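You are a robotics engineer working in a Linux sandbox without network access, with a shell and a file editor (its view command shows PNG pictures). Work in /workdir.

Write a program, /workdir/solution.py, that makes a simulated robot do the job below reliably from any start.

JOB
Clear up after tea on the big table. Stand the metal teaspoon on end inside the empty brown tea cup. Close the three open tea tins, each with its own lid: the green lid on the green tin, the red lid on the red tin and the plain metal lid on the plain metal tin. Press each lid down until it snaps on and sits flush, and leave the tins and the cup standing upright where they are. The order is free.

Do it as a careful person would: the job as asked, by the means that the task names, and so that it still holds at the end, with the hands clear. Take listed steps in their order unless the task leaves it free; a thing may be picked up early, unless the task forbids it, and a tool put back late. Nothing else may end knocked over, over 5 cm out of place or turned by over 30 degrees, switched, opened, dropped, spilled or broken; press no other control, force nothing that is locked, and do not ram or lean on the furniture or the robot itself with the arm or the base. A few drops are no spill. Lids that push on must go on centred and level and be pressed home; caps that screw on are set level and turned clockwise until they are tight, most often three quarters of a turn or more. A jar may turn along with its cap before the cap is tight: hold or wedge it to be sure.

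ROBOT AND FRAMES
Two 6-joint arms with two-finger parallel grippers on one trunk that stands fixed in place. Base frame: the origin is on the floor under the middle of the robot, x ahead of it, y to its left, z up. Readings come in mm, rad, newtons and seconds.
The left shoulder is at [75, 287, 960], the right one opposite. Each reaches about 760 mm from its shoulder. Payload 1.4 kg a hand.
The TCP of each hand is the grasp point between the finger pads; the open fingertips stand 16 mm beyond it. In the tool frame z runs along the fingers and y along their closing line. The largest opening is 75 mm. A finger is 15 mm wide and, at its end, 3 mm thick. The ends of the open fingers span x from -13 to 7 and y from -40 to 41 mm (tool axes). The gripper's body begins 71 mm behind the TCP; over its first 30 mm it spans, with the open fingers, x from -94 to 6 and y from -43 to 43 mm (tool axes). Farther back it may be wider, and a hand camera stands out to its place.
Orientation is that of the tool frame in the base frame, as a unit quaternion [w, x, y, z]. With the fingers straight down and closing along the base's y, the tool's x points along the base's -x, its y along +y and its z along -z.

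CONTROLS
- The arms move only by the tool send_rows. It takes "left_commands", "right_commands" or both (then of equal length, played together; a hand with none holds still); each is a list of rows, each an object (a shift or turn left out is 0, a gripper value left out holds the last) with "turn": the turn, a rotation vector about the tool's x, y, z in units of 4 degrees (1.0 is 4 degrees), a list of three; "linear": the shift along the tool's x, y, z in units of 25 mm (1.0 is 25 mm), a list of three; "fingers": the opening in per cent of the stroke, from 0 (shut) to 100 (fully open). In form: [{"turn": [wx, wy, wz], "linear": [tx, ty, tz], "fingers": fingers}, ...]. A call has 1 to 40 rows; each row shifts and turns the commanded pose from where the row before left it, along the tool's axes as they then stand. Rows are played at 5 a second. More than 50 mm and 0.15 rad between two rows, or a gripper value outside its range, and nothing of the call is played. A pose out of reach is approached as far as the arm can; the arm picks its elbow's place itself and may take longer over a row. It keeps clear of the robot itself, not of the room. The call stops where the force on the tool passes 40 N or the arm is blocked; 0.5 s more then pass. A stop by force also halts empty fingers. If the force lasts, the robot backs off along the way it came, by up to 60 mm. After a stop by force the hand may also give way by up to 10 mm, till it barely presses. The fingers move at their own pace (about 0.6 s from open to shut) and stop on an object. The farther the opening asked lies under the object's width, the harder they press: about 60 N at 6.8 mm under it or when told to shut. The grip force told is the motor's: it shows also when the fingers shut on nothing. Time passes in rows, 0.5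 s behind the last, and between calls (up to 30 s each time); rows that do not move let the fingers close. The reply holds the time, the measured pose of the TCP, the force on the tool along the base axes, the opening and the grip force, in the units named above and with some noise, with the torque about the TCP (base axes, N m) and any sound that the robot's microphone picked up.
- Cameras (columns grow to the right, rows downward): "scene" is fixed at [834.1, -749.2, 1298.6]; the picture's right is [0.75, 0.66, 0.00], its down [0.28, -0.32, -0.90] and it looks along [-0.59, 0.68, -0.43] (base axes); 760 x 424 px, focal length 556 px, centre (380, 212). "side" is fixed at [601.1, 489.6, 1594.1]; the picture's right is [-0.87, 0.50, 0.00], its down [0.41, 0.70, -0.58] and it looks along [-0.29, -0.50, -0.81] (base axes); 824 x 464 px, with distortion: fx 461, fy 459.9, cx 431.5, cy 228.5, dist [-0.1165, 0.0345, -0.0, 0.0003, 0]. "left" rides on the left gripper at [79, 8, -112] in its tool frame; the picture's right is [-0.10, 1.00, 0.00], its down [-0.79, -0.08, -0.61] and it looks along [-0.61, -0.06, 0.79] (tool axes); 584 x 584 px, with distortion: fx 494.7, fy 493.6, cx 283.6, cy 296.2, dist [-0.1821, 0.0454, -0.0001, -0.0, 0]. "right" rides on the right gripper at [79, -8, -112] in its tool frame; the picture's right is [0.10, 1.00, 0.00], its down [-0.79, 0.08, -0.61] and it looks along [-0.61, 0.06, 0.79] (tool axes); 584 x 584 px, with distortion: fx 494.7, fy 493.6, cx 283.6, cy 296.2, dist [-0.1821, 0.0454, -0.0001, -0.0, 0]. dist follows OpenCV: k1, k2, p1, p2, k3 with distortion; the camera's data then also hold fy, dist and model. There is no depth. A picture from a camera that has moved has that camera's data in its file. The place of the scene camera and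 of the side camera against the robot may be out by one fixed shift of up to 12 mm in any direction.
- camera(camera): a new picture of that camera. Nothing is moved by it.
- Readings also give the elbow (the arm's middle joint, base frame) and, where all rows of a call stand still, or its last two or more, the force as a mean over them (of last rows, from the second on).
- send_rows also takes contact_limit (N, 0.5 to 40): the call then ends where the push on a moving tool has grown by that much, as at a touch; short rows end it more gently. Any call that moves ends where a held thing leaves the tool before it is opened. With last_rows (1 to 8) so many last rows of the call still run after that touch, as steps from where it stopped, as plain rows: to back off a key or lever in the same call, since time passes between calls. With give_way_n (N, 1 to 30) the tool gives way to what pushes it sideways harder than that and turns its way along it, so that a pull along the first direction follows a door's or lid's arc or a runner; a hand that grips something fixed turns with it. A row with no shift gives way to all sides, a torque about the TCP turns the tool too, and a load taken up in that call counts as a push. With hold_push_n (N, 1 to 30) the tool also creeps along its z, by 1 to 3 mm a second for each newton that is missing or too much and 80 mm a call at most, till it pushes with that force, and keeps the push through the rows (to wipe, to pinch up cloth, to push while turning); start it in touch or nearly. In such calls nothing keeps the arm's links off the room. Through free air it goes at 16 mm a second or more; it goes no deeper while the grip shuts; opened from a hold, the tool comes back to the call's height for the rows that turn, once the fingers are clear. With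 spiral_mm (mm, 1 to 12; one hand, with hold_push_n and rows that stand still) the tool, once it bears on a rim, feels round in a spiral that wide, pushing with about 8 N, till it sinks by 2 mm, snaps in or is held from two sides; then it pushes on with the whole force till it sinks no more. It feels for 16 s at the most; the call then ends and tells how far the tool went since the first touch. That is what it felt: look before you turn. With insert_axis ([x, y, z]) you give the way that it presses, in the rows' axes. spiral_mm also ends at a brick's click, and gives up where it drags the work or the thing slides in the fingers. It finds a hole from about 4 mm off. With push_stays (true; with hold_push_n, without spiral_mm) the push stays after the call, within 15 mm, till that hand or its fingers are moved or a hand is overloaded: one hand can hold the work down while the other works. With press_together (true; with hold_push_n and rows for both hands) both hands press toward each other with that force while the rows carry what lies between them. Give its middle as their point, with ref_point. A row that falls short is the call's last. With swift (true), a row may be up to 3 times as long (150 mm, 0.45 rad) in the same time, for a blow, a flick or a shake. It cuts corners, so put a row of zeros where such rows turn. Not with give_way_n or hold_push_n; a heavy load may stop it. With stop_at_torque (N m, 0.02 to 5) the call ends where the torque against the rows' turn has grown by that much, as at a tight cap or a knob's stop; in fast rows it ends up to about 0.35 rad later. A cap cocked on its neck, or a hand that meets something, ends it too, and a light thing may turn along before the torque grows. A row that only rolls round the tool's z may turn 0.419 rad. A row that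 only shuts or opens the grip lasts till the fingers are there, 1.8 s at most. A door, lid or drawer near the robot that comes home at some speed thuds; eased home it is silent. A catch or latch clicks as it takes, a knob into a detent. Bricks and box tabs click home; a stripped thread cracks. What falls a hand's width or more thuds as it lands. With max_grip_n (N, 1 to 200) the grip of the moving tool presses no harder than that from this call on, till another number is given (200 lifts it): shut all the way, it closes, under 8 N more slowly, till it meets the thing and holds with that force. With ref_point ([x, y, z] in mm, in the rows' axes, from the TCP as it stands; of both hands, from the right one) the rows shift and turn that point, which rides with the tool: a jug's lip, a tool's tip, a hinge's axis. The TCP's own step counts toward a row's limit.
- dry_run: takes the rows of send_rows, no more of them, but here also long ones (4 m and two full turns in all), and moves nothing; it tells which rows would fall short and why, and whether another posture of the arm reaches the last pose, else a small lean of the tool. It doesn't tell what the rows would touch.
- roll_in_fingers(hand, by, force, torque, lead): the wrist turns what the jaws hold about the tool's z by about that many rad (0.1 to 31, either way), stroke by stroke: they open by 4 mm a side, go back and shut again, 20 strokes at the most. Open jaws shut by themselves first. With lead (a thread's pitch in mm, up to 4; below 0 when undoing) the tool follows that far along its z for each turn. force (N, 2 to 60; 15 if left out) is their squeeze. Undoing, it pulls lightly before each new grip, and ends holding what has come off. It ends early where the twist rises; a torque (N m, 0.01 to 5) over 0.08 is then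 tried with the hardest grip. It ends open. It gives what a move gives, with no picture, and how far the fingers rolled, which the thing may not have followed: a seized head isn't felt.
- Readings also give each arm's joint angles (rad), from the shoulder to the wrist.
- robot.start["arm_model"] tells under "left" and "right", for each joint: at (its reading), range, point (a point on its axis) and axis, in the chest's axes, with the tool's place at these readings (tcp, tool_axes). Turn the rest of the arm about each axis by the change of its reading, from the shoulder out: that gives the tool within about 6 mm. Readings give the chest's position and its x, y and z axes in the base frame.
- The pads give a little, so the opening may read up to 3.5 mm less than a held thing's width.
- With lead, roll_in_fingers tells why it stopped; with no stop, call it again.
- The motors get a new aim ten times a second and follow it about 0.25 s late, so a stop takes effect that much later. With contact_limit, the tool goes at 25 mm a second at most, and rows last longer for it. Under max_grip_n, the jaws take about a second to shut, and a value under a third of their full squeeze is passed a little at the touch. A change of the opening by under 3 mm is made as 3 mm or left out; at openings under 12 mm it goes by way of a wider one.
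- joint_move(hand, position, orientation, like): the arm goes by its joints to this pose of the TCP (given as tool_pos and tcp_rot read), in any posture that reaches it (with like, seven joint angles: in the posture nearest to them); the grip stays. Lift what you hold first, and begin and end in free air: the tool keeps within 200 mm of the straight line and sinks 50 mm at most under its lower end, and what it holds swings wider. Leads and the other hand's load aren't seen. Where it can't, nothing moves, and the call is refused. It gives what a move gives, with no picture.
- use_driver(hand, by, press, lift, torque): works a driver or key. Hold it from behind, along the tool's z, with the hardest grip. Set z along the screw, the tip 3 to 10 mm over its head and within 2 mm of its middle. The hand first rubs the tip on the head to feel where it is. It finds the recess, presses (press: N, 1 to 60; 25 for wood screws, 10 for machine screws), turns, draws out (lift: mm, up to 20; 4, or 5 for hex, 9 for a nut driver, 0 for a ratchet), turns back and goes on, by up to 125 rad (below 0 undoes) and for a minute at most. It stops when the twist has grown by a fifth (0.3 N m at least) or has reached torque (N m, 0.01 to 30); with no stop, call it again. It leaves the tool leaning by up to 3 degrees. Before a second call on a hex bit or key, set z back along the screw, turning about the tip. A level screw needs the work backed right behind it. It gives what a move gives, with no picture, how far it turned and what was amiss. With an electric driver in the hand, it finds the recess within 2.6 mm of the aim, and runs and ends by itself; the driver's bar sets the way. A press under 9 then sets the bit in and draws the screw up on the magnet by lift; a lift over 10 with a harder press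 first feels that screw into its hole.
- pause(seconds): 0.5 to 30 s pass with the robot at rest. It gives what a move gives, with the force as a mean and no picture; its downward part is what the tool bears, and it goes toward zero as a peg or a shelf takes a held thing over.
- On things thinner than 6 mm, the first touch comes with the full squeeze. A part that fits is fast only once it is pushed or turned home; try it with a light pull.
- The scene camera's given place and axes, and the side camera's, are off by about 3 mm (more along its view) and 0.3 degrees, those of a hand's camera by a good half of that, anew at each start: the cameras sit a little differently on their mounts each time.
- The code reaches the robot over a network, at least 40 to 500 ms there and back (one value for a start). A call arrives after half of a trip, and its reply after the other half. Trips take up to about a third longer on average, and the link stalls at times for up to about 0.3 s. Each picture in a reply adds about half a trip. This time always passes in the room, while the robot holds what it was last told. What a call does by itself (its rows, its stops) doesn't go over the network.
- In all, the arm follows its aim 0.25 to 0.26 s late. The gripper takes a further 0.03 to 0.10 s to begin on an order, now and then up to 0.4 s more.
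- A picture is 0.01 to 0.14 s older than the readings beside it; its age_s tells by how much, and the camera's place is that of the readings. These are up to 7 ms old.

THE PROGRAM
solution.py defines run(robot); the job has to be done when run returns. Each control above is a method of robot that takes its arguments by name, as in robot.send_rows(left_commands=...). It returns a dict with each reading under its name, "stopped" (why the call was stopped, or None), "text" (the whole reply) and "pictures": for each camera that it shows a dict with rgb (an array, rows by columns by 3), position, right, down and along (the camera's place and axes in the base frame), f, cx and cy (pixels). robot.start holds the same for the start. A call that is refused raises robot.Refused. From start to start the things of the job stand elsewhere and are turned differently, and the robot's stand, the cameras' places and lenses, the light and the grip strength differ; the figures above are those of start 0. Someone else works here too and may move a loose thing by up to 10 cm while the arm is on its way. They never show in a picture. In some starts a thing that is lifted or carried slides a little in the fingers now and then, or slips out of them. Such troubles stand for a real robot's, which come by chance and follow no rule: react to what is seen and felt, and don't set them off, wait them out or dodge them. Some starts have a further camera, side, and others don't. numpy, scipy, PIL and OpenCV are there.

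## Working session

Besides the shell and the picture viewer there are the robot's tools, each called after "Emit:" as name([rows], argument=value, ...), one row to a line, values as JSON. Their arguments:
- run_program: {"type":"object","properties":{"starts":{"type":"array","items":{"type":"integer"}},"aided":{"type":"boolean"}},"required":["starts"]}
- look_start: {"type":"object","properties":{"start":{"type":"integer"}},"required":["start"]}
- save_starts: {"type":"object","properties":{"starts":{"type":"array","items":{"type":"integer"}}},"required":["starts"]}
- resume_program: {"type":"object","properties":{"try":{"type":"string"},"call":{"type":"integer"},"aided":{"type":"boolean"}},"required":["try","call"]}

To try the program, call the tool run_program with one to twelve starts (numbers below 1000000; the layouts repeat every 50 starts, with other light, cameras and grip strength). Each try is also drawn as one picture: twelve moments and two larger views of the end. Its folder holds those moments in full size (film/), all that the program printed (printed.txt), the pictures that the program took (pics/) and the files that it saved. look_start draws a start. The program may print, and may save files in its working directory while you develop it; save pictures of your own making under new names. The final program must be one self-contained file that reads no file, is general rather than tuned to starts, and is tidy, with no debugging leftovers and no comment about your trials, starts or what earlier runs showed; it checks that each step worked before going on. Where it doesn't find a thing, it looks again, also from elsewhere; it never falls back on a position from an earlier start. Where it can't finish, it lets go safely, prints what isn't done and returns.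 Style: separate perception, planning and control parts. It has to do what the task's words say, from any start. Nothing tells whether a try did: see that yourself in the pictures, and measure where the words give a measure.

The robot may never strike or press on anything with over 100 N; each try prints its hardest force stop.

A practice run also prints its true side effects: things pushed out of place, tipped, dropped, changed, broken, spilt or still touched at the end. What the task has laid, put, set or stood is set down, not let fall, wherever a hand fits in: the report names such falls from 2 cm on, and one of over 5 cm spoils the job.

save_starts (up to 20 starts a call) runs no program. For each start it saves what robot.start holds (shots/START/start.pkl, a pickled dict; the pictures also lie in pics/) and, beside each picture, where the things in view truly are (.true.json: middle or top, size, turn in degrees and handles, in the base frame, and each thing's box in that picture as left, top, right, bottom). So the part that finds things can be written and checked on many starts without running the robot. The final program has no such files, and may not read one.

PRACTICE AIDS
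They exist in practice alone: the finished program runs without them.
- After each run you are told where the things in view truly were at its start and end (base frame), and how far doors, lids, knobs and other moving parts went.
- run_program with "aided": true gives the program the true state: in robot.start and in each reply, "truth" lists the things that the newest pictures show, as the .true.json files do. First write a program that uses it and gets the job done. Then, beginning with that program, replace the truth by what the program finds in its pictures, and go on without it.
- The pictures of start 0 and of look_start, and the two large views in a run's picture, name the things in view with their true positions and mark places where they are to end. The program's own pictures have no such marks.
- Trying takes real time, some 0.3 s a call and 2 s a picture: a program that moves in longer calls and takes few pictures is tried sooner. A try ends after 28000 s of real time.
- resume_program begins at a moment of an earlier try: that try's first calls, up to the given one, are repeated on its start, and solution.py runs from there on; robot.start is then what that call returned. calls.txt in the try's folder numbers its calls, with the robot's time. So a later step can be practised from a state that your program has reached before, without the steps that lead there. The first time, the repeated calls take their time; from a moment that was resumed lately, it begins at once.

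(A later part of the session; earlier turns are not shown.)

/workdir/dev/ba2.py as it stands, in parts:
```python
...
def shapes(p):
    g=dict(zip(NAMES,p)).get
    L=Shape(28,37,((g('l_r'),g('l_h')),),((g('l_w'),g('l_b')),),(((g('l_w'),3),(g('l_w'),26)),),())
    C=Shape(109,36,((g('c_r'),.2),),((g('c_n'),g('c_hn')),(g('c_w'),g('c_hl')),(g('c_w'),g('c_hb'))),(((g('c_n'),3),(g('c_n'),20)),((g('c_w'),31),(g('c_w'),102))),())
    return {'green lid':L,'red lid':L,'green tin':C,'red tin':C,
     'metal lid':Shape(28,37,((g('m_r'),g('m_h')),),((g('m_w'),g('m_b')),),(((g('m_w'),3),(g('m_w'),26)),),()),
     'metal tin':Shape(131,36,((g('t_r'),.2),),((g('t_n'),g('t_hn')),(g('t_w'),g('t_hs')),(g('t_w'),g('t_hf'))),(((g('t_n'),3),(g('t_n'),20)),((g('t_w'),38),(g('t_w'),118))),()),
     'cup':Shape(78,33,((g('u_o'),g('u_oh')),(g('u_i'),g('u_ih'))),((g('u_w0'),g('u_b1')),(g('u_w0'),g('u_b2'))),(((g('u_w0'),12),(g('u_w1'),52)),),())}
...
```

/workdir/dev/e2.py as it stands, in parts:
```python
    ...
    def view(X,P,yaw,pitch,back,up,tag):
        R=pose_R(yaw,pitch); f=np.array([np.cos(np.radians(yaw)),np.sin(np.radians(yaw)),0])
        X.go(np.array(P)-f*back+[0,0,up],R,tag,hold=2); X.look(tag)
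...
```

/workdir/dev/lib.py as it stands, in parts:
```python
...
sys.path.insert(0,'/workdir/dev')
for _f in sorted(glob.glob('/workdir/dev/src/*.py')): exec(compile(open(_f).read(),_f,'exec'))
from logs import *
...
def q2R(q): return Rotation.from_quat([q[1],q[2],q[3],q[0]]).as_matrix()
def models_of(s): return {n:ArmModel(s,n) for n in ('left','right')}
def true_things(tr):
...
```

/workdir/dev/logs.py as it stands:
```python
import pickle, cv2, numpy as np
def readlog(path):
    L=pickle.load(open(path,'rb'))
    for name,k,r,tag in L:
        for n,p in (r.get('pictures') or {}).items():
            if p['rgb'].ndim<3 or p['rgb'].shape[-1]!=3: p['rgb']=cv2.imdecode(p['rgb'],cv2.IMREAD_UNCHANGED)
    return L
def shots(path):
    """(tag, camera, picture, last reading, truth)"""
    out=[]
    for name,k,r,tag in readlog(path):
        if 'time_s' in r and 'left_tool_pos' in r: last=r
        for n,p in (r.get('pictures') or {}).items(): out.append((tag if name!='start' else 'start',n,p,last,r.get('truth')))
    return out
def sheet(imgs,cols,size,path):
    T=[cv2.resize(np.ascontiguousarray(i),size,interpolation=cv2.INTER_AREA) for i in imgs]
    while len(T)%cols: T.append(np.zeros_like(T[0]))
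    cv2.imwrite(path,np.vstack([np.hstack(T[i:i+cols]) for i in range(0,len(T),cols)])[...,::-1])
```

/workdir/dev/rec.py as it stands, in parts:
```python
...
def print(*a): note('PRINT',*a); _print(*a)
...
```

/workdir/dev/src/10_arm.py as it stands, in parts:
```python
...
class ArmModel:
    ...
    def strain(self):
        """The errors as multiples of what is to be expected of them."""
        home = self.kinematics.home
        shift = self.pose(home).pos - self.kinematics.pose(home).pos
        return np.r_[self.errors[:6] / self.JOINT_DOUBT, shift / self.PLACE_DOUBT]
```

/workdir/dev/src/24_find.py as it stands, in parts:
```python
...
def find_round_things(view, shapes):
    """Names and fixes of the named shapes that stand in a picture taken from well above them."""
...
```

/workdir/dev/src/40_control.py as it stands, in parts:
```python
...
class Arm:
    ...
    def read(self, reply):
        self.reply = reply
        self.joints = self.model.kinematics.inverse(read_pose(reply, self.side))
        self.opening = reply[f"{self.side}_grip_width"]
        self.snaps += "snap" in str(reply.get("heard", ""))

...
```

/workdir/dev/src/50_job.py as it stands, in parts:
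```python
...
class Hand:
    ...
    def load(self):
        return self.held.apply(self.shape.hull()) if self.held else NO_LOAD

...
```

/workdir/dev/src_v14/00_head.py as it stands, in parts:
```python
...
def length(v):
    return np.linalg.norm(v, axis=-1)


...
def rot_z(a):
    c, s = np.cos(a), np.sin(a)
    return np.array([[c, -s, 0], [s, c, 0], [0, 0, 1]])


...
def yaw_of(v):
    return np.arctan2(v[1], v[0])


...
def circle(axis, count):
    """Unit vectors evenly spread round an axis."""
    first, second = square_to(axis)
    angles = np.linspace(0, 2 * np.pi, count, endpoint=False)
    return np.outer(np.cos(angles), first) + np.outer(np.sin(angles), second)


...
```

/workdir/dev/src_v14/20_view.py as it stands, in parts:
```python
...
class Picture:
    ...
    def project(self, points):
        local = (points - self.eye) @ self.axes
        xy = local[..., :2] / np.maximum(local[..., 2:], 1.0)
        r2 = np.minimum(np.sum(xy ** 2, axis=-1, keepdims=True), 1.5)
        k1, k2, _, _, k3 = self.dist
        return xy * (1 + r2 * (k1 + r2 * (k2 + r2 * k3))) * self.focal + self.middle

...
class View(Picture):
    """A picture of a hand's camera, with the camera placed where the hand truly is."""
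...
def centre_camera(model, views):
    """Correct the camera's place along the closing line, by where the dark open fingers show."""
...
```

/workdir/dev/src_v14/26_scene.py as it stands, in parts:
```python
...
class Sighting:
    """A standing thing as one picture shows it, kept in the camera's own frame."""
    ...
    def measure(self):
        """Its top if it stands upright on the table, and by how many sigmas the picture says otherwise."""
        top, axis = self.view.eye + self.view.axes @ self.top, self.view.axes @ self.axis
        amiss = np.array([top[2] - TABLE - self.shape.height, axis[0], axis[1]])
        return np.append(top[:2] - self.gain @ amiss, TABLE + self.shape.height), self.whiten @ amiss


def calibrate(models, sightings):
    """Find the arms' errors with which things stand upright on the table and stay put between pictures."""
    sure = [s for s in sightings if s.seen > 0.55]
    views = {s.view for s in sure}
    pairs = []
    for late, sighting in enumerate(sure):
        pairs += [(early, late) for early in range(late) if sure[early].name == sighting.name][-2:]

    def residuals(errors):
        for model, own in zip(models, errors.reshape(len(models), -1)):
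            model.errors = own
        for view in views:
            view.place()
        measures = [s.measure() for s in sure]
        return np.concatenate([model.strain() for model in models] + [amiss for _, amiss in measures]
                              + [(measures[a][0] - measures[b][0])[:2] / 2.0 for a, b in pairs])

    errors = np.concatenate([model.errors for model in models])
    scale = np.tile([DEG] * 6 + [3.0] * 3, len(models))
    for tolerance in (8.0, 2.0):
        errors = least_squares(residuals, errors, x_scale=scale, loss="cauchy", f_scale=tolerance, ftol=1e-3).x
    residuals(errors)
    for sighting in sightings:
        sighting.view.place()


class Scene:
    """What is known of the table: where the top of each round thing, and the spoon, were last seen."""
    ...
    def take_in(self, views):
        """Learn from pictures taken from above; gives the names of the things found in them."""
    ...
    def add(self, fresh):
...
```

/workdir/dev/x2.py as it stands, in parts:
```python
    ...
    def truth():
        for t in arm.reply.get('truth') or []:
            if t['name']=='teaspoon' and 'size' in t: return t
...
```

View /tmp/a.png

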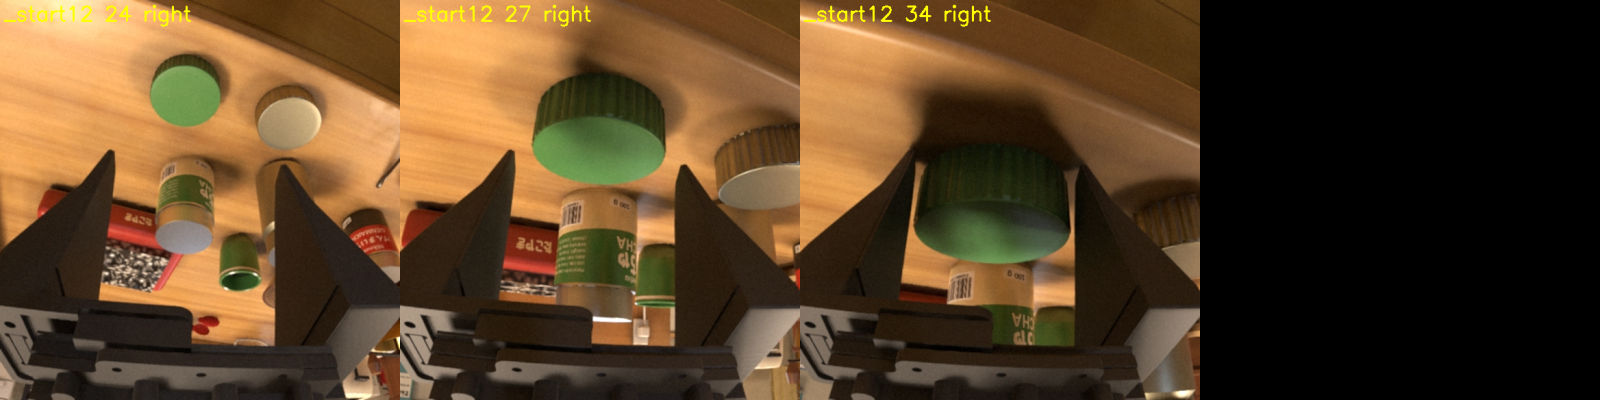

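```bash
cd /workdir && python - <<'E'
exec(open('/workdir/dev/lib.py').read())
L=pickle.load(open('/workdir/runs/021_start12/log.pkl','rb'))
for i in range(28,37): r=L[i][2]; print(i,r.get('right_force'),r.get('right_moment'))
E
grep -h "survey" runs/021_start12/notes.txt runs/019_start12/notes.txt runs/014_start12/notes.txt | sed 's/array//g' | cut -c1-260;  grep -h "round\|\] lid" runs/019*/notes.txt | grep round | sed 's/.*round//' | cut -c1-20 | paste - - - - - - | head -12
```

```text
28 [0.6, 1.3, 2.3] [-0.02, 0.06, -0.03]
29 [-2.9, -0.6, 1.6] [-0.08, 0.04, -0.03]
30 [-10.5, -3.9, 12.9] [0.21, 0.08, 0.15]
31 [-13.3, -4.0, 15.1] [0.24, 0.11, 0.25]
32 [-12.9, -5.4, 14.0] [0.32, 0.22, 0.42]
33 [-5.5, -1.8, 17.6] [0.3, 0.4, 0.44]
34 None None
35 [-6.4, -2.9, 17.6] [0.25, 0.4, 0.41]
36 [-5.6, -3.2, 17.4] [0.26, 0.42, 0.4]
[21] survey {'red lid': ([406., 204.]), 'red tin': ([530., 180.]), 'cup': ([397., 297.]), 'metal tin': ([507.,  -4.]), 'green lid': ([ 433., -178.]), 'metal lid': ([414., -59.]), 'green tin': ([ 558., -123.])} [392.  118.9 739.9]
[21] survey {'red lid': ([441., 204.]), 'red tin': ([565., 181.]), 'cup': ([432., 298.]), 'metal tin': ([543.,  -3.]), 'green lid': ([ 470., -178.]), 'metal lid': ([450., -58.]), 'green tin': ([ 594., -121.])} [427.4 119.4 739.9]
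[21] survey {'red lid': ([446., 194.]), 'red tin': ([568., 162.]), 'cup': ([443., 288.]), 'metal tin': ([534., -20.]), 'green lid': ([ 449., -189.]), 'metal lid': ([438., -68.]), 'green tin': ([ 577., -141.])} [426.6 110.5 739.9]
[197] survey {'red tin': ([568., 165.]), 'cup': ([443., 288.]), 'metal tin': ([531., -21.]), 'green tin': ([ 575., -143.])} [426.1 160.7 739.9]
[235] survey {'red tin': ([568., 165.]), 'cup': ([443., 288.]), 'metal tin': ([530., -23.]), 'green tin': ([ 574., -144.])} [468.9 209.6 740. ]
 [-0.1  0.4  0.2] [ 	 [-0.3 -0.1  0.7] [-	 [3.7 1.3 0.1] [ 3.9	 [ 5.   1.1 -0.2] [ 	 [ 0.   0.1 -0.2] [ 	 [-0.4  1.  -0.8] [-
 [ 0.2 -1.  -0.3] [-	 [ 2.2  2.3 -0.2] [ 	 [ 0.5  0.7 -0. ] [ 	 [-0.7 -0.6  0.1] [-	 [ 1.6  1.  -0.5] [ 	 [-0.3  1.8 -0.5] [-
 [0.4 0.  0.3] [-1.3	 [1.1 1.1 0.2] [-0.3	 [-0.3  0.8 -0.5] [-	 [ 0.1 -0.5  0.2] [-	 [ 1.7 -0.6 -0.1] [ 	 [ 1.   1.4 -0.7] [1
 [-1.  -0.6  0.2] [-	 [ 1.  -0.2 -0.5] [-	 [ 1.2  1.7 -0.8] [ 	 [-0.8  1.8 -0.2] [-	 [-0.1  1.   0.4] [-	 [-0.1  0.5 -0.1] [-
 [-1.1  0.1  0.4] [-	 [0.5 0.3 0.8] [-0.6	 [ 0.1  0.9 -0.1] [-	 [ 1.6 -0.4  0.3] [ 	 [ 0.8  0.4 -0.5] [ 	 [0.7 1.3 0.1] [-0.8
 [ 0.2 -0.4  0.2] [-	 [ 1.7  1.7 -1.2] [ 	 [-1.8  0.5  0.4] [-	 [ 0.4 -0.6  0.2] [-	 [1.5 1.8 0.2] [0.9 	 [ 0.3  0.8 -0.3] [0
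 [-0.   0.4  0.7] [ 					
```

```bash
cd /workdir && cat > dev/t49.py <<'E'
exec(open('/workdir/dev/lib.py').read())
def survey(run):
    L=readlog(f'/workdir/runs/{run}/log.pkl'); M=models_of(L[0][2]); V=[]
    for i,(name,k,r,tag) in enumerate(L):
        if 'left_tool_pos' in r: last=r
        if name!='camera': continue
        for n,p in r['pictures'].items():
            if n in M:
                v=View(p,M[n],last[n+'_grip_width']); v.rgb=p['rgb']; v.arm=n; v.truth=true_things(r.get('truth') or []); v.i=i; V.append(v)
    for n in M: centre_camera(M[n],[v for v in V[:8] if v.arm==n])
    return M,V
if __name__=='__main__':
    M,V=survey(sys.argv[1]); sc=Scene(list(M.values())); sc.take_in(V[:8])
    def show():
        for n,m in M.items(): print(n,np.degrees(m.errors[:6]),m.errors[6:],m.strain()[6:]*5,m.mount_error)
    show()
    for s in sc.sightings:
        p,a=s.measure(); t=s.view.truth.get(s.name); print(s.view.i,s.view.arm[0],s.name,round(s.seen,2),p[:2]-t['centre'][:2] if t else None,a)
    for v in V[8:14]:
        if v.eye[2]>1030: print(v.i,sc.take_in([v])); show()
E
python dev/t49.py 021_start12
```

```text
left [ 3.4  -0.07 -0.27 -0.55 -2.05 -0.69] [-52.55 -18.87   3.83] [-37.72  -0.67   4.08] [ 0.  -0.1  0. ]
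right [ 4.32  0.42 -0.45  0.89  0.08  0.99] [ -6.62 -17.13   7.33] [2.69 0.67 7.86] [ 0.  -2.5  0. ]
5 l red lid 0.89 [-45.77  14.46] [-0.5   0.55 -0.12]
5 l metal lid 0.57 None [ 3.17 -5.74  0.28]
5 l red tin 0.53 [-46.04  25.32] [-0.96  0.52 -0.19]
5 l cup 1.0 [-52.29  13.43] [-0.33  0.93 -0.29]
7 l red tin 0.85 [-40.79  21.28] [-0.05  0.58  0.42]
9 l metal lid 0.55 [ 212.19 -117.01] [ 5.11 -6.13  2.86]
9 l red tin 0.96 [-40.01  20.31] [ 0.54 -0.08 -1.13]
9 l metal tin 0.97 [-26.4   16.99] [0.85 0.73 0.26]
11 l red lid 0.89 [-43.63  12.19] [ 0.16 -0.07 -0.23]
11 l green lid 0.53 [-16.19  12.35] [ 0.15  0.16 -0.26]
11 l metal lid 0.74 [212.43 270.83] [ 7.59 -8.87 -1.09]
11 l metal lid 0.81 [-24.73  11.6 ] [ 0.1   0.35 -0.07]
11 l red tin 0.67 [-41.27  21.17] [-0.18 -0.07 -0.61]
11 l metal tin 0.63 [-28.09  18.6 ] [0.28 0.31 0.35]
11 l cup 0.86 [-49.78  12.35] [ 0.15  0.55 -0.8 ]
15 r green lid 0.88 [-18.61  10.71] [-0.31  0.56 -0.17]
15 r metal lid 1.0 [-27.49   9.4 ] [ 0.05  0.35 -0.52]
17 r green lid 0.46 [-17.2   11.33] [ 0.38  0.57 -0.6 ]
17 r green tin 0.82 [-19.74  19.97] [ 0.05  1.01 -0.53]
19 r green tin 0.94 [-18.96  21.68] [ 0.45  0.32 -0.27]
19 r metal tin 0.97 [-26.84  19.06] [ 1.34  1.18 -0.57]
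21 r green lid 0.85 [-17.34  11.61] [0.21 0.29 0.01]
21 r red lid 0.65 [-43.72  13.75] [ 0.36  0.43 -0.4 ]
21 r metal lid 1.0 [-25.85  11.24] [ 0.86 -0.3   0.09]
21 r green tin 1.0 [-21.09  21.26] [-0.07  0.37 -0.23]
21 r metal tin 1.0 [-27.77  17.82] [ 0.73  0.95 -0.79]
24 {'metal lid', 'green tin', 'green lid'}
left [ 3.39 -0.06 -0.27 -0.55 -2.05 -0.69] [-52.84 -18.66   3.84] [-37.99  -0.51   4.09] [ 0.  -0.1  0. ]
right [ 4.4   0.44 -0.61  1.02  0.09  1.05] [ -6.9  -17.63   7.11] [2.62 0.51 8.22] [ 0.  -2.5  0. ]
41 {'red lid', 'red tin', 'metal lid', 'cup', 'spoon'}
left [ 3.37 -0.06 -0.46 -0.47 -1.85 -0.49] [-16.74 -17.76   3.17] [-1.89 -0.17  4.26] [ 0.  -0.1  0. ]
right [ 4.23  0.44 -0.56  1.02  0.1   1.08] [ 27.91 -17.34   7.3 ] [36.86  0.17  8.24] [ 0.  -2.5  0. ]
```

```bash
cd /workdir && cat > dev/t50.py <<'E'
exec(open('/workdir/dev/lib.py').read())
import re
def num(l): return np.array(re.findall(r'-?\d+\.\d*',l),float)
out=[]
for run in sys.argv[1:]:
    L=pickle.load(open(f'{run}/log.pkl','rb')); N=open(f'{run}/notes.txt').read().split('\n')
    for j,l in enumerate(N):
        w=l.split()
        if len(w)>3 and w[1]=='lid':
            side=N[j-1].split()[4]; i0=int(N[j+1].split()[0][1:-1]); i=int(N[j+2].split()[0][1:-1]); e=num(N[j+2])
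            F=np.array([L[k][2][side+'_force'] for k in range(i0+1,i+1)]); R=q2R(L[i][2][side+'_tcp_rot']); F=F@rot_z(yaw_of(R[:,2]))
            out.append((F[0,2],F[0,0],i-i0-1,num(l)[2]-768,e[2],run[5:],side))
out.sort(reverse=True)
print(len(out)); A=np.array([o[:5] for o in out]); print(np.percentile(A,[5,25,50,75,95],axis=0))
for o in out[:8]: print(np.round(o[:5],1),*o[5:])
E
python dev/t50.py runs/013* runs/014* runs/019* runs/021*
```

```text
98
[[ 0.59 -4.32  0.   -0.3  -0.9 ]
 [ 1.02 -3.53  0.    0.3  -0.28]
 [ 1.35 -3.16  0.    0.6   0.3 ]
 [ 1.7  -2.67  0.    1.08  0.7 ]
 [ 2.1  -2.04  1.    1.94  1.4 ]]
[ 12.9 -11.2   3.    2.4  -3.1] 021_start12 right
[ 2.8 -2.   1.   0.   0.3] 014_start15 left
[ 2.3 -2.7  0.   0.4 -0.6] 014_start13 left
[ 2.3 -4.3  0.   0.5  0.4] 014_start14 right
[ 2.1 -2.2  0.   1.2  0.5] 013_start6 left
[ 2.1 -2.6  1.   0.4  0.2] 014_start17 left
[ 2.1 -2.9  0.   0.9  0.7] 019_start28 right
[ 2.1 -3.7  0.   0.3  0.1] 019_start27 right
```

```bash
cd /workdir && python - <<'E'
def sub(f,a,b):
    p='/workdir/dev/src/'+f; s=open(p).read(); assert s.count(a)==1,(f,a,s.count(a)); open(p,'w').write(s.replace(a,b))
sub('26_scene.py','''def calibrate(models, sightings):''','''def softened(amiss, tolerance):
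    """Rows of residuals, shrunk so that a row far beyond the tolerance hardly counts (Cauchy's loss)."""
    ratio = np.maximum(np.sum(amiss ** 2, axis=1, keepdims=True) / tolerance ** 2, 1e-9)
    return (amiss * np.sqrt(np.log1p(ratio) / ratio)).ravel()


def calibrate(models, sightings):''')
sub('26_scene.py','''    def residuals(errors):''','''    def residuals(errors, tolerance):''')
sub('26_scene.py','''        measures = [s.measure() for s in sure]
        return np.concatenate([model.strain() for model in models] + [amiss for _, amiss in measures]
                              + [(measures[a][0] - measures[b][0])[:2] / 2.0 for a, b in pairs])
''','''        tops, amiss = np.reshape([s.measure() for s in sure], (-1, 2, 3)).transpose(1, 0, 2)
        moved = np.reshape([tops[a] - tops[b] for a, b in pairs], (-1, 3))[:, :2] / 2.0
        return np.concatenate([model.strain() for model in models] + [softened(amiss, tolerance), softened(moved, tolerance)])
''')
sub('26_scene.py','''        errors = least_squares(residuals, errors, x_scale=scale, loss="cauchy", f_scale=tolerance, ftol=1e-3).x
    residuals(errors)
''','''        errors = least_squares(residuals, errors, x_scale=scale, ftol=1e-4, args=(tolerance,)).x
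    residuals(errors, 2.0)
''')
E
python dev/t49.py 021_start12 | head -12
cat > dev/t51.py <<'E'
exec(open('/workdir/dev/t49.py').read().split("if __name__")[0])
# all round-thing sightings in high views: true/false, amiss, score
I=[]
for run in sys.argv[2:]:
    run=run[5:]; M,V=survey(run); sc=Scene(list(M.values())); t0=time.time()
    F=[(Sighting(n,v,sc.shapes[n],f),f) for v in V[:8] for n,f in find_round_things(v,sc.shapes)]; t1=time.time(); sc.add([s for s,f in F]); t1=time.time()-t1
    T={}
    for v in V[:8]: T.update(v.truth)
    E=np.array([sc.places[n][:2]-T[n]['centre'][:2] for n in sc.places if n in T]); sh=np.median(E,axis=0); o=[]
    for s,f in F:
        p,a=s.measure()
        if s.name in T and length(p[:2]-T[s.name]['centre'][:2]-sh)>30:
            o.append(f'{s.name}@{p[:2].round()} a{length(a):.1f} s{f.score:.2f}')
            c=s.view.project(s.view.eye+s.view.axes@s.top).astype(int); im=np.ascontiguousarray(s.view.rgb.copy()); cv2.circle(im,tuple(int(x) for x in c),5,(255,0,255),-1); I.append(im)
    good=[length(s.measure()[1]) for s,f in F if s.name in T and length(s.measure()[0][:2]-T[s.name]['centre'][:2]-sh)<=30]
    print(run,len(sc.places),f'{t1:.1f}s shift',sh.round(),'maxerr %.0f'%length(E-sh).max(),'amiss max %.1f'%max(good),'minscore %.2f'%min(f.score for s,f in F),o,flush=True)
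if I: sheet(I[:8],4,(400,400),sys.argv[1])
E
(python dev/t51.py /tmp/a.png runs/014* runs/021_start12 runs/013_start[24]  > /tmp/o0 & python dev/t51.py /tmp/b.png runs/019* runs/013_start[567] > /tmp/o1; wait); cat /tmp/o0 /tmp/o1 | cut -c1-220
```

```text
left [-0.38  0.07 -0.33 -0.73 -1.85 -0.44] [-5.52 -0.95  5.11] [-0.2  -0.37  4.88] [ 0.  -0.1  0. ]
right [ 0.38  0.33 -0.35  0.84  0.07  0.96] [ 0.96 -2.56  7.15] [0.2  0.37 7.66] [ 0.  -2.5  0. ]
5 l red lid 0.89 [-2.71  3.97] [-0.08  0.37 -0.03]
5 l metal lid 0.57 None [ 3.42 -6.01  0.56]
5 l red tin 0.53 [-3.52  5.82] [-0.65  0.26  0.05]
5 l cup 1.0 [-2.63  3.96] [ 0.12  0.68 -0.12]
7 l red tin 0.85 [-0.18  3.15] [0.39 0.49 0.58]
9 l metal lid 0.55 [ 229.34 -141.24] [ 5.27 -6.11  3.08]
9 l red tin 0.96 [0.44 2.21] [ 0.71 -0.11 -0.85]
9 l metal tin 0.97 [1.45 0.57] [1.24 0.83 0.48]
11 l red lid 0.89 [-1.8   1.73] [ 0.26 -0.04 -0.09]
11 l green lid 0.53 [-0.26 -0.16] [ 0.33  0.07 -0.19]
014_start10 7 0.2s shift [-0.  3.] maxerr 2 amiss max 1.7 minscore 0.74 ['metal tin@[ 460. -260.] a7.2 s0.74']
014_start11 7 0.2s shift [-1. -3.] maxerr 4 amiss max 2.5 minscore 0.70 ['metal lid@[654.   4.] a9.6 s0.72']
014_start12 7 0.1s shift [-1.  1.] maxerr 2 amiss max 2.0 minscore 0.73 ['metal lid@[695. 130.] a6.8 s0.80', 'metal lid@[ 668. -212.] a8.9 s0.81', 'metal lid@[694. 176.] a10.9 s0.81']
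014_start13 7 0.2s shift [-2. -2.] maxerr 1 amiss max 1.8 minscore 0.80 []
014_start14 7 0.1s shift [-2.  0.] maxerr 105 amiss max 1.4 minscore 0.69 ['metal lid@[630. 141.] a6.9 s0.81', 'metal lid@[632. 187.] a6.9 s0.84', 'metal lid@[ 622. -138.] a8.2 s0.76', 'metal lid@[ 620. -185.] a8.3 s0.82
014_start15 7 0.1s shift [-2. -2.] maxerr 2 amiss max 1.4 minscore 0.80 []
014_start16 7 0.1s shift [-2. -3.] maxerr 3 amiss max 2.4 minscore 0.70 []
014_start17 7 0.3s shift [-1.  1.] maxerr 2 amiss max 1.7 minscore 0.78 []
014_start18 7 0.1s shift [-3.  2.] maxerr 3 amiss max 2.3 minscore 0.69 ['metal tin@[ 491. -205.] a8.0 s0.69']
014_start19 7 0.1s shift [-1.  1.] maxerr 3 amiss max 1.7 minscore 0.76 ['green lid@[ 439. -172.] a1.3 s0.79']
014_start8 7 0.1s shift [ 4. -3.] maxerr 4 amiss max 2.3 minscore 0.77 []
014_start9 7 0.1s shift [2. 0.] maxerr 6 amiss max 1.8 minscore 0.81 []
021_start12 7 0.2s shift [-1.  1.] maxerr 2 amiss max 1.9 minscore 0.72 ['metal lid@[696. 131.] a6.9 s0.79', 'metal lid@[ 669. -211.] a8.6 s0.81', 'metal lid@[693. 177.] a11.7 s0.82']
013_start2 7 0.3s shift [0. 1.] maxerr 2 amiss max 1.7 minscore 0.77 []
013_start4 7 0.2s shift [3. 4.] maxerr 2 amiss max 1.3 minscore 0.69 ['metal lid@[639. 183.] a7.5 s0.79', 'metal tin@[ 526. -261.] a8.4 s0.69', 'metal lid@[ 606. -307.] a9.7 s0.78']
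019_start12 7 0.1s shift [-1.  1.] maxerr 2 amiss max 1.9 minscore 0.73 ['metal lid@[696. 130.] a7.0 s0.79', 'metal lid@[ 668. -212.] a9.3 s0.82', 'metal lid@[694. 177.] a11.7 s0.82']
019_start13 7 0.2s shift [-2. -2.] maxerr 1 amiss max 1.7 minscore 0.80 []
019_start20 7 0.1s shift [-4. -7.] maxerr 2 amiss max 3.7 minscore 0.74 []
019_start21 7 0.1s shift [-1.  4.] maxerr 6 amiss max 1.7 minscore 0.75 []
019_start22 7 0.1s shift [0. 0.] maxerr 2 amiss max 2.9 minscore 0.72 []
019_start23 7 0.2s shift [-1. -4.] maxerr 1 amiss max 1.6 minscore 0.74 ['metal lid@[626.  70.] a9.0 s0.74']
019_start24 7 0.1s shift [2. 6.] maxerr 4 amiss max 1.6 minscore 0.77 ['metal lid@[598. 148.] a11.8 s0.77']
019_start25 7 0.1s shift [-2. -0.] maxerr 3 amiss max 1.7 minscore 0.78 ['metal lid@[634.  83.] a6.7 s0.82']
019_start26 7 0.3s shift [ 0. -3.] maxerr 2 amiss max 1.9 minscore 0.69 ['metal tin@[ 521. -330.] a8.7 s0.69']
019_start27 7 0.1s shift [ 1. -0.] maxerr 3 amiss max 1.6 minscore 0.78 []
019_start28 7 0.1s shift [-5. -9.] maxerr 2 amiss max 1.4 minscore 0.77 []
019_start29 7 0.3s shift [ 4. -3.] maxerr 7 amiss max 2.1 minscore 0.68 ['metal tin@[ 524. -320.] a7.2 s0.68']
013_start5 7 0.1s shift [-2. -3.] maxerr 3 amiss max 2.0 minscore 0.71 []
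013_start6 7 0.1s shift [-1. -4.] maxerr 2 amiss max 1.9 minscore 0.72 []
013_start7 7 0.2s shift [-4.  2.] maxerr 3 amiss max 2.3 minscore 0.79 []
```

```bash
cd /workdir && python dev/t51.py /tmp/a.png runs/014_start19 runs/014_start14; grep -h survey runs/014_start14/notes.txt runs/014_start19/notes.txt | sed 's/array//g' | cut -c1-250
```

```text
014_start19 7 0.2s shift [-1.  1.] maxerr 3 amiss max 1.7 minscore 0.76 ['green lid@[ 439. -172.] a1.3 s0.79']
014_start14 7 0.1s shift [-2.  0.] maxerr 105 amiss max 1.4 minscore 0.69 ['metal lid@[630. 141.] a6.9 s0.81', 'metal lid@[632. 187.] a6.9 s0.84', 'metal lid@[ 622. -138.] a8.2 s0.76', 'metal lid@[ 620. -185.] a8.3 s0.82', 'metal tin@[ 480. -165.] a3.0 s0.69']
[21] survey {'red lid': ([398., 191.]), 'red tin': ([517., 169.]), 'cup': ([559., 379.]), 'metal tin': ([ 480., -165.]), 'metal lid': ([388., -70.]), 'green lid': ([ 398., -191.]), 'green tin': ([ 510., -169.])} [374.7  71.9 740. ]
[22] survey {'red lid': ([448.,  92.]), 'cup': ([528., 262.]), 'red tin': ([544.,  15.]), 'metal tin': ([ 581., -100.]), 'green lid': ([ 449., -290.]), 'metal lid': ([ 439., -169.]), 'green tin': ([ 579., -225.])} [429.9 -34.5 740. ]
```

View /tmp/a.png

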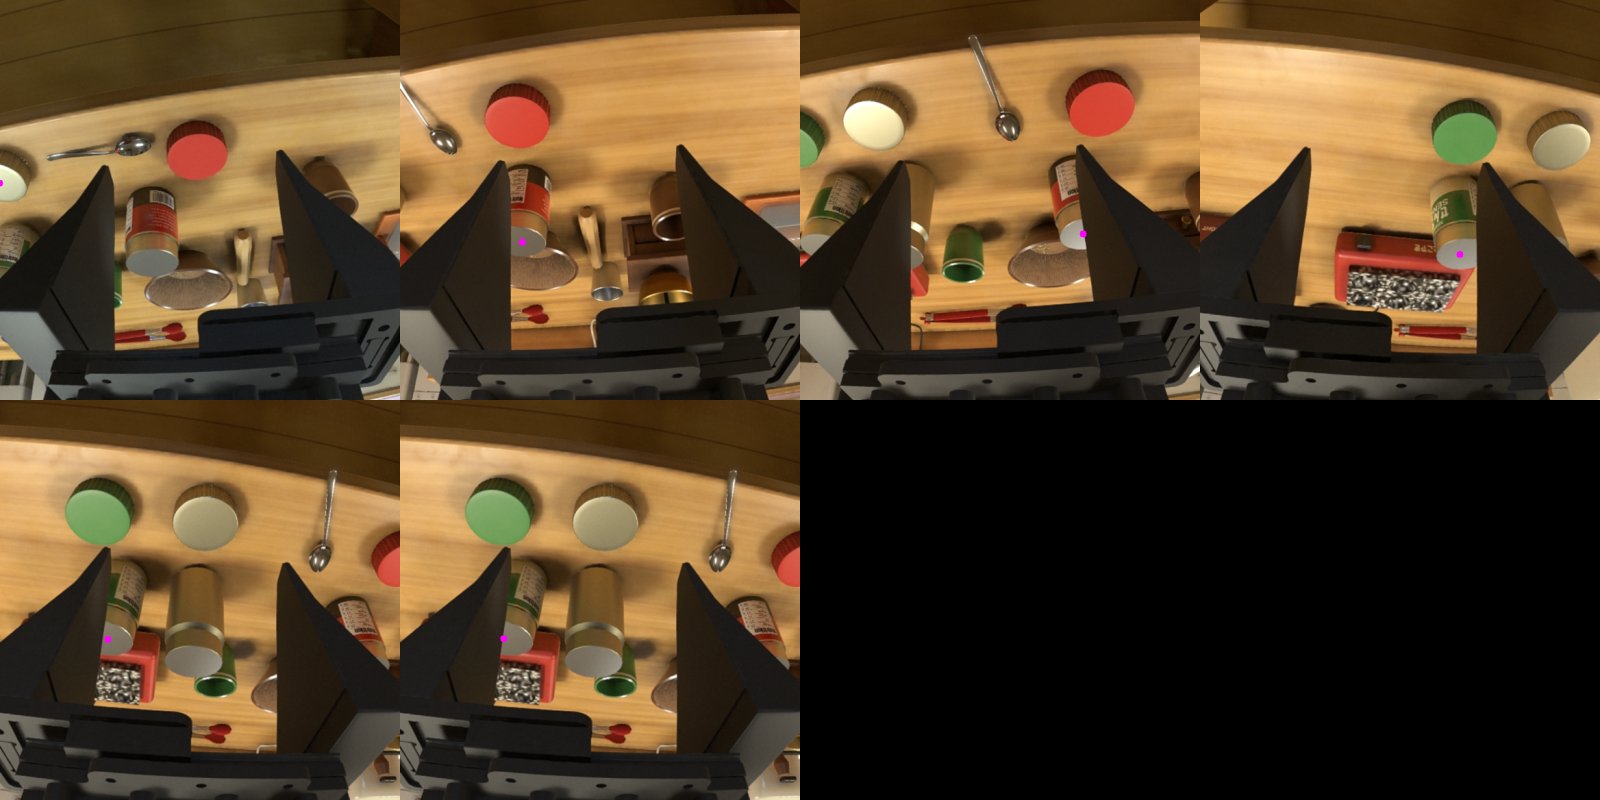

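```bash
cd /workdir && ls dev dev/src && wc -l dev/src/* && cat dev/build.sh
```

```text
dev:
ba.py
ba2.py
base0.py
build.sh
e1.py
e2.py
e3.py
e4.py
e5.py
e6.py
e7.py
err.pkl
err.py
err2.py
exlib.py
fit0.py
geo.py
kin.py
lib.py
logs.py
moved.py
p.npy
rec.py
sh.py
src
src_v1
src_v14
state.py
sum.py
t1.py
t10.py
t11.py
t12.py
t13.py
t14.py
t2.py
t20.py
t21.py
t22.py
t23.py
t24.py
t25.py
t26.py
t27.py
t28.py
t29.py
t3.py
t30.py
t31.py
t32.py
t33.py
t34.py
t4.py
t40.py
t41.py
t42.py
t43.py
t44.py
t45.py
t46.py
t47.py
t48.py
t49.py
t5.py
t50.py
t51.py
t6.py
t7.py
t8.py
t9.py
tr.py
truth.py
x1.py
x2.py
x3.py
x4.py
x5.py

dev/src:
00_head.py
10_arm.py
20_view.py
22_fit.py
24_find.py
26_scene.py
30_plan.py
40_control.py
50_job.py
  111 dev/src/00_head.py
  133 dev/src/10_arm.py
   89 dev/src/20_view.py
  171 dev/src/22_fit.py
  161 dev/src/24_find.py
  146 dev/src/26_scene.py
  242 dev/src/30_plan.py
  115 dev/src/40_control.py
  477 dev/src/50_job.py
 1645 total
#!/bin/bash
cd /workdir
if [ "$1" = final ]; then cat dev/src/*.py | grep -v '#D$' > solution.py; else cat dev/src/*.py dev/rec.py > solution.py; fi
python -c "import ast;ast.parse(open('/workdir/solution.py').read())" && wc -l solution.py
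```

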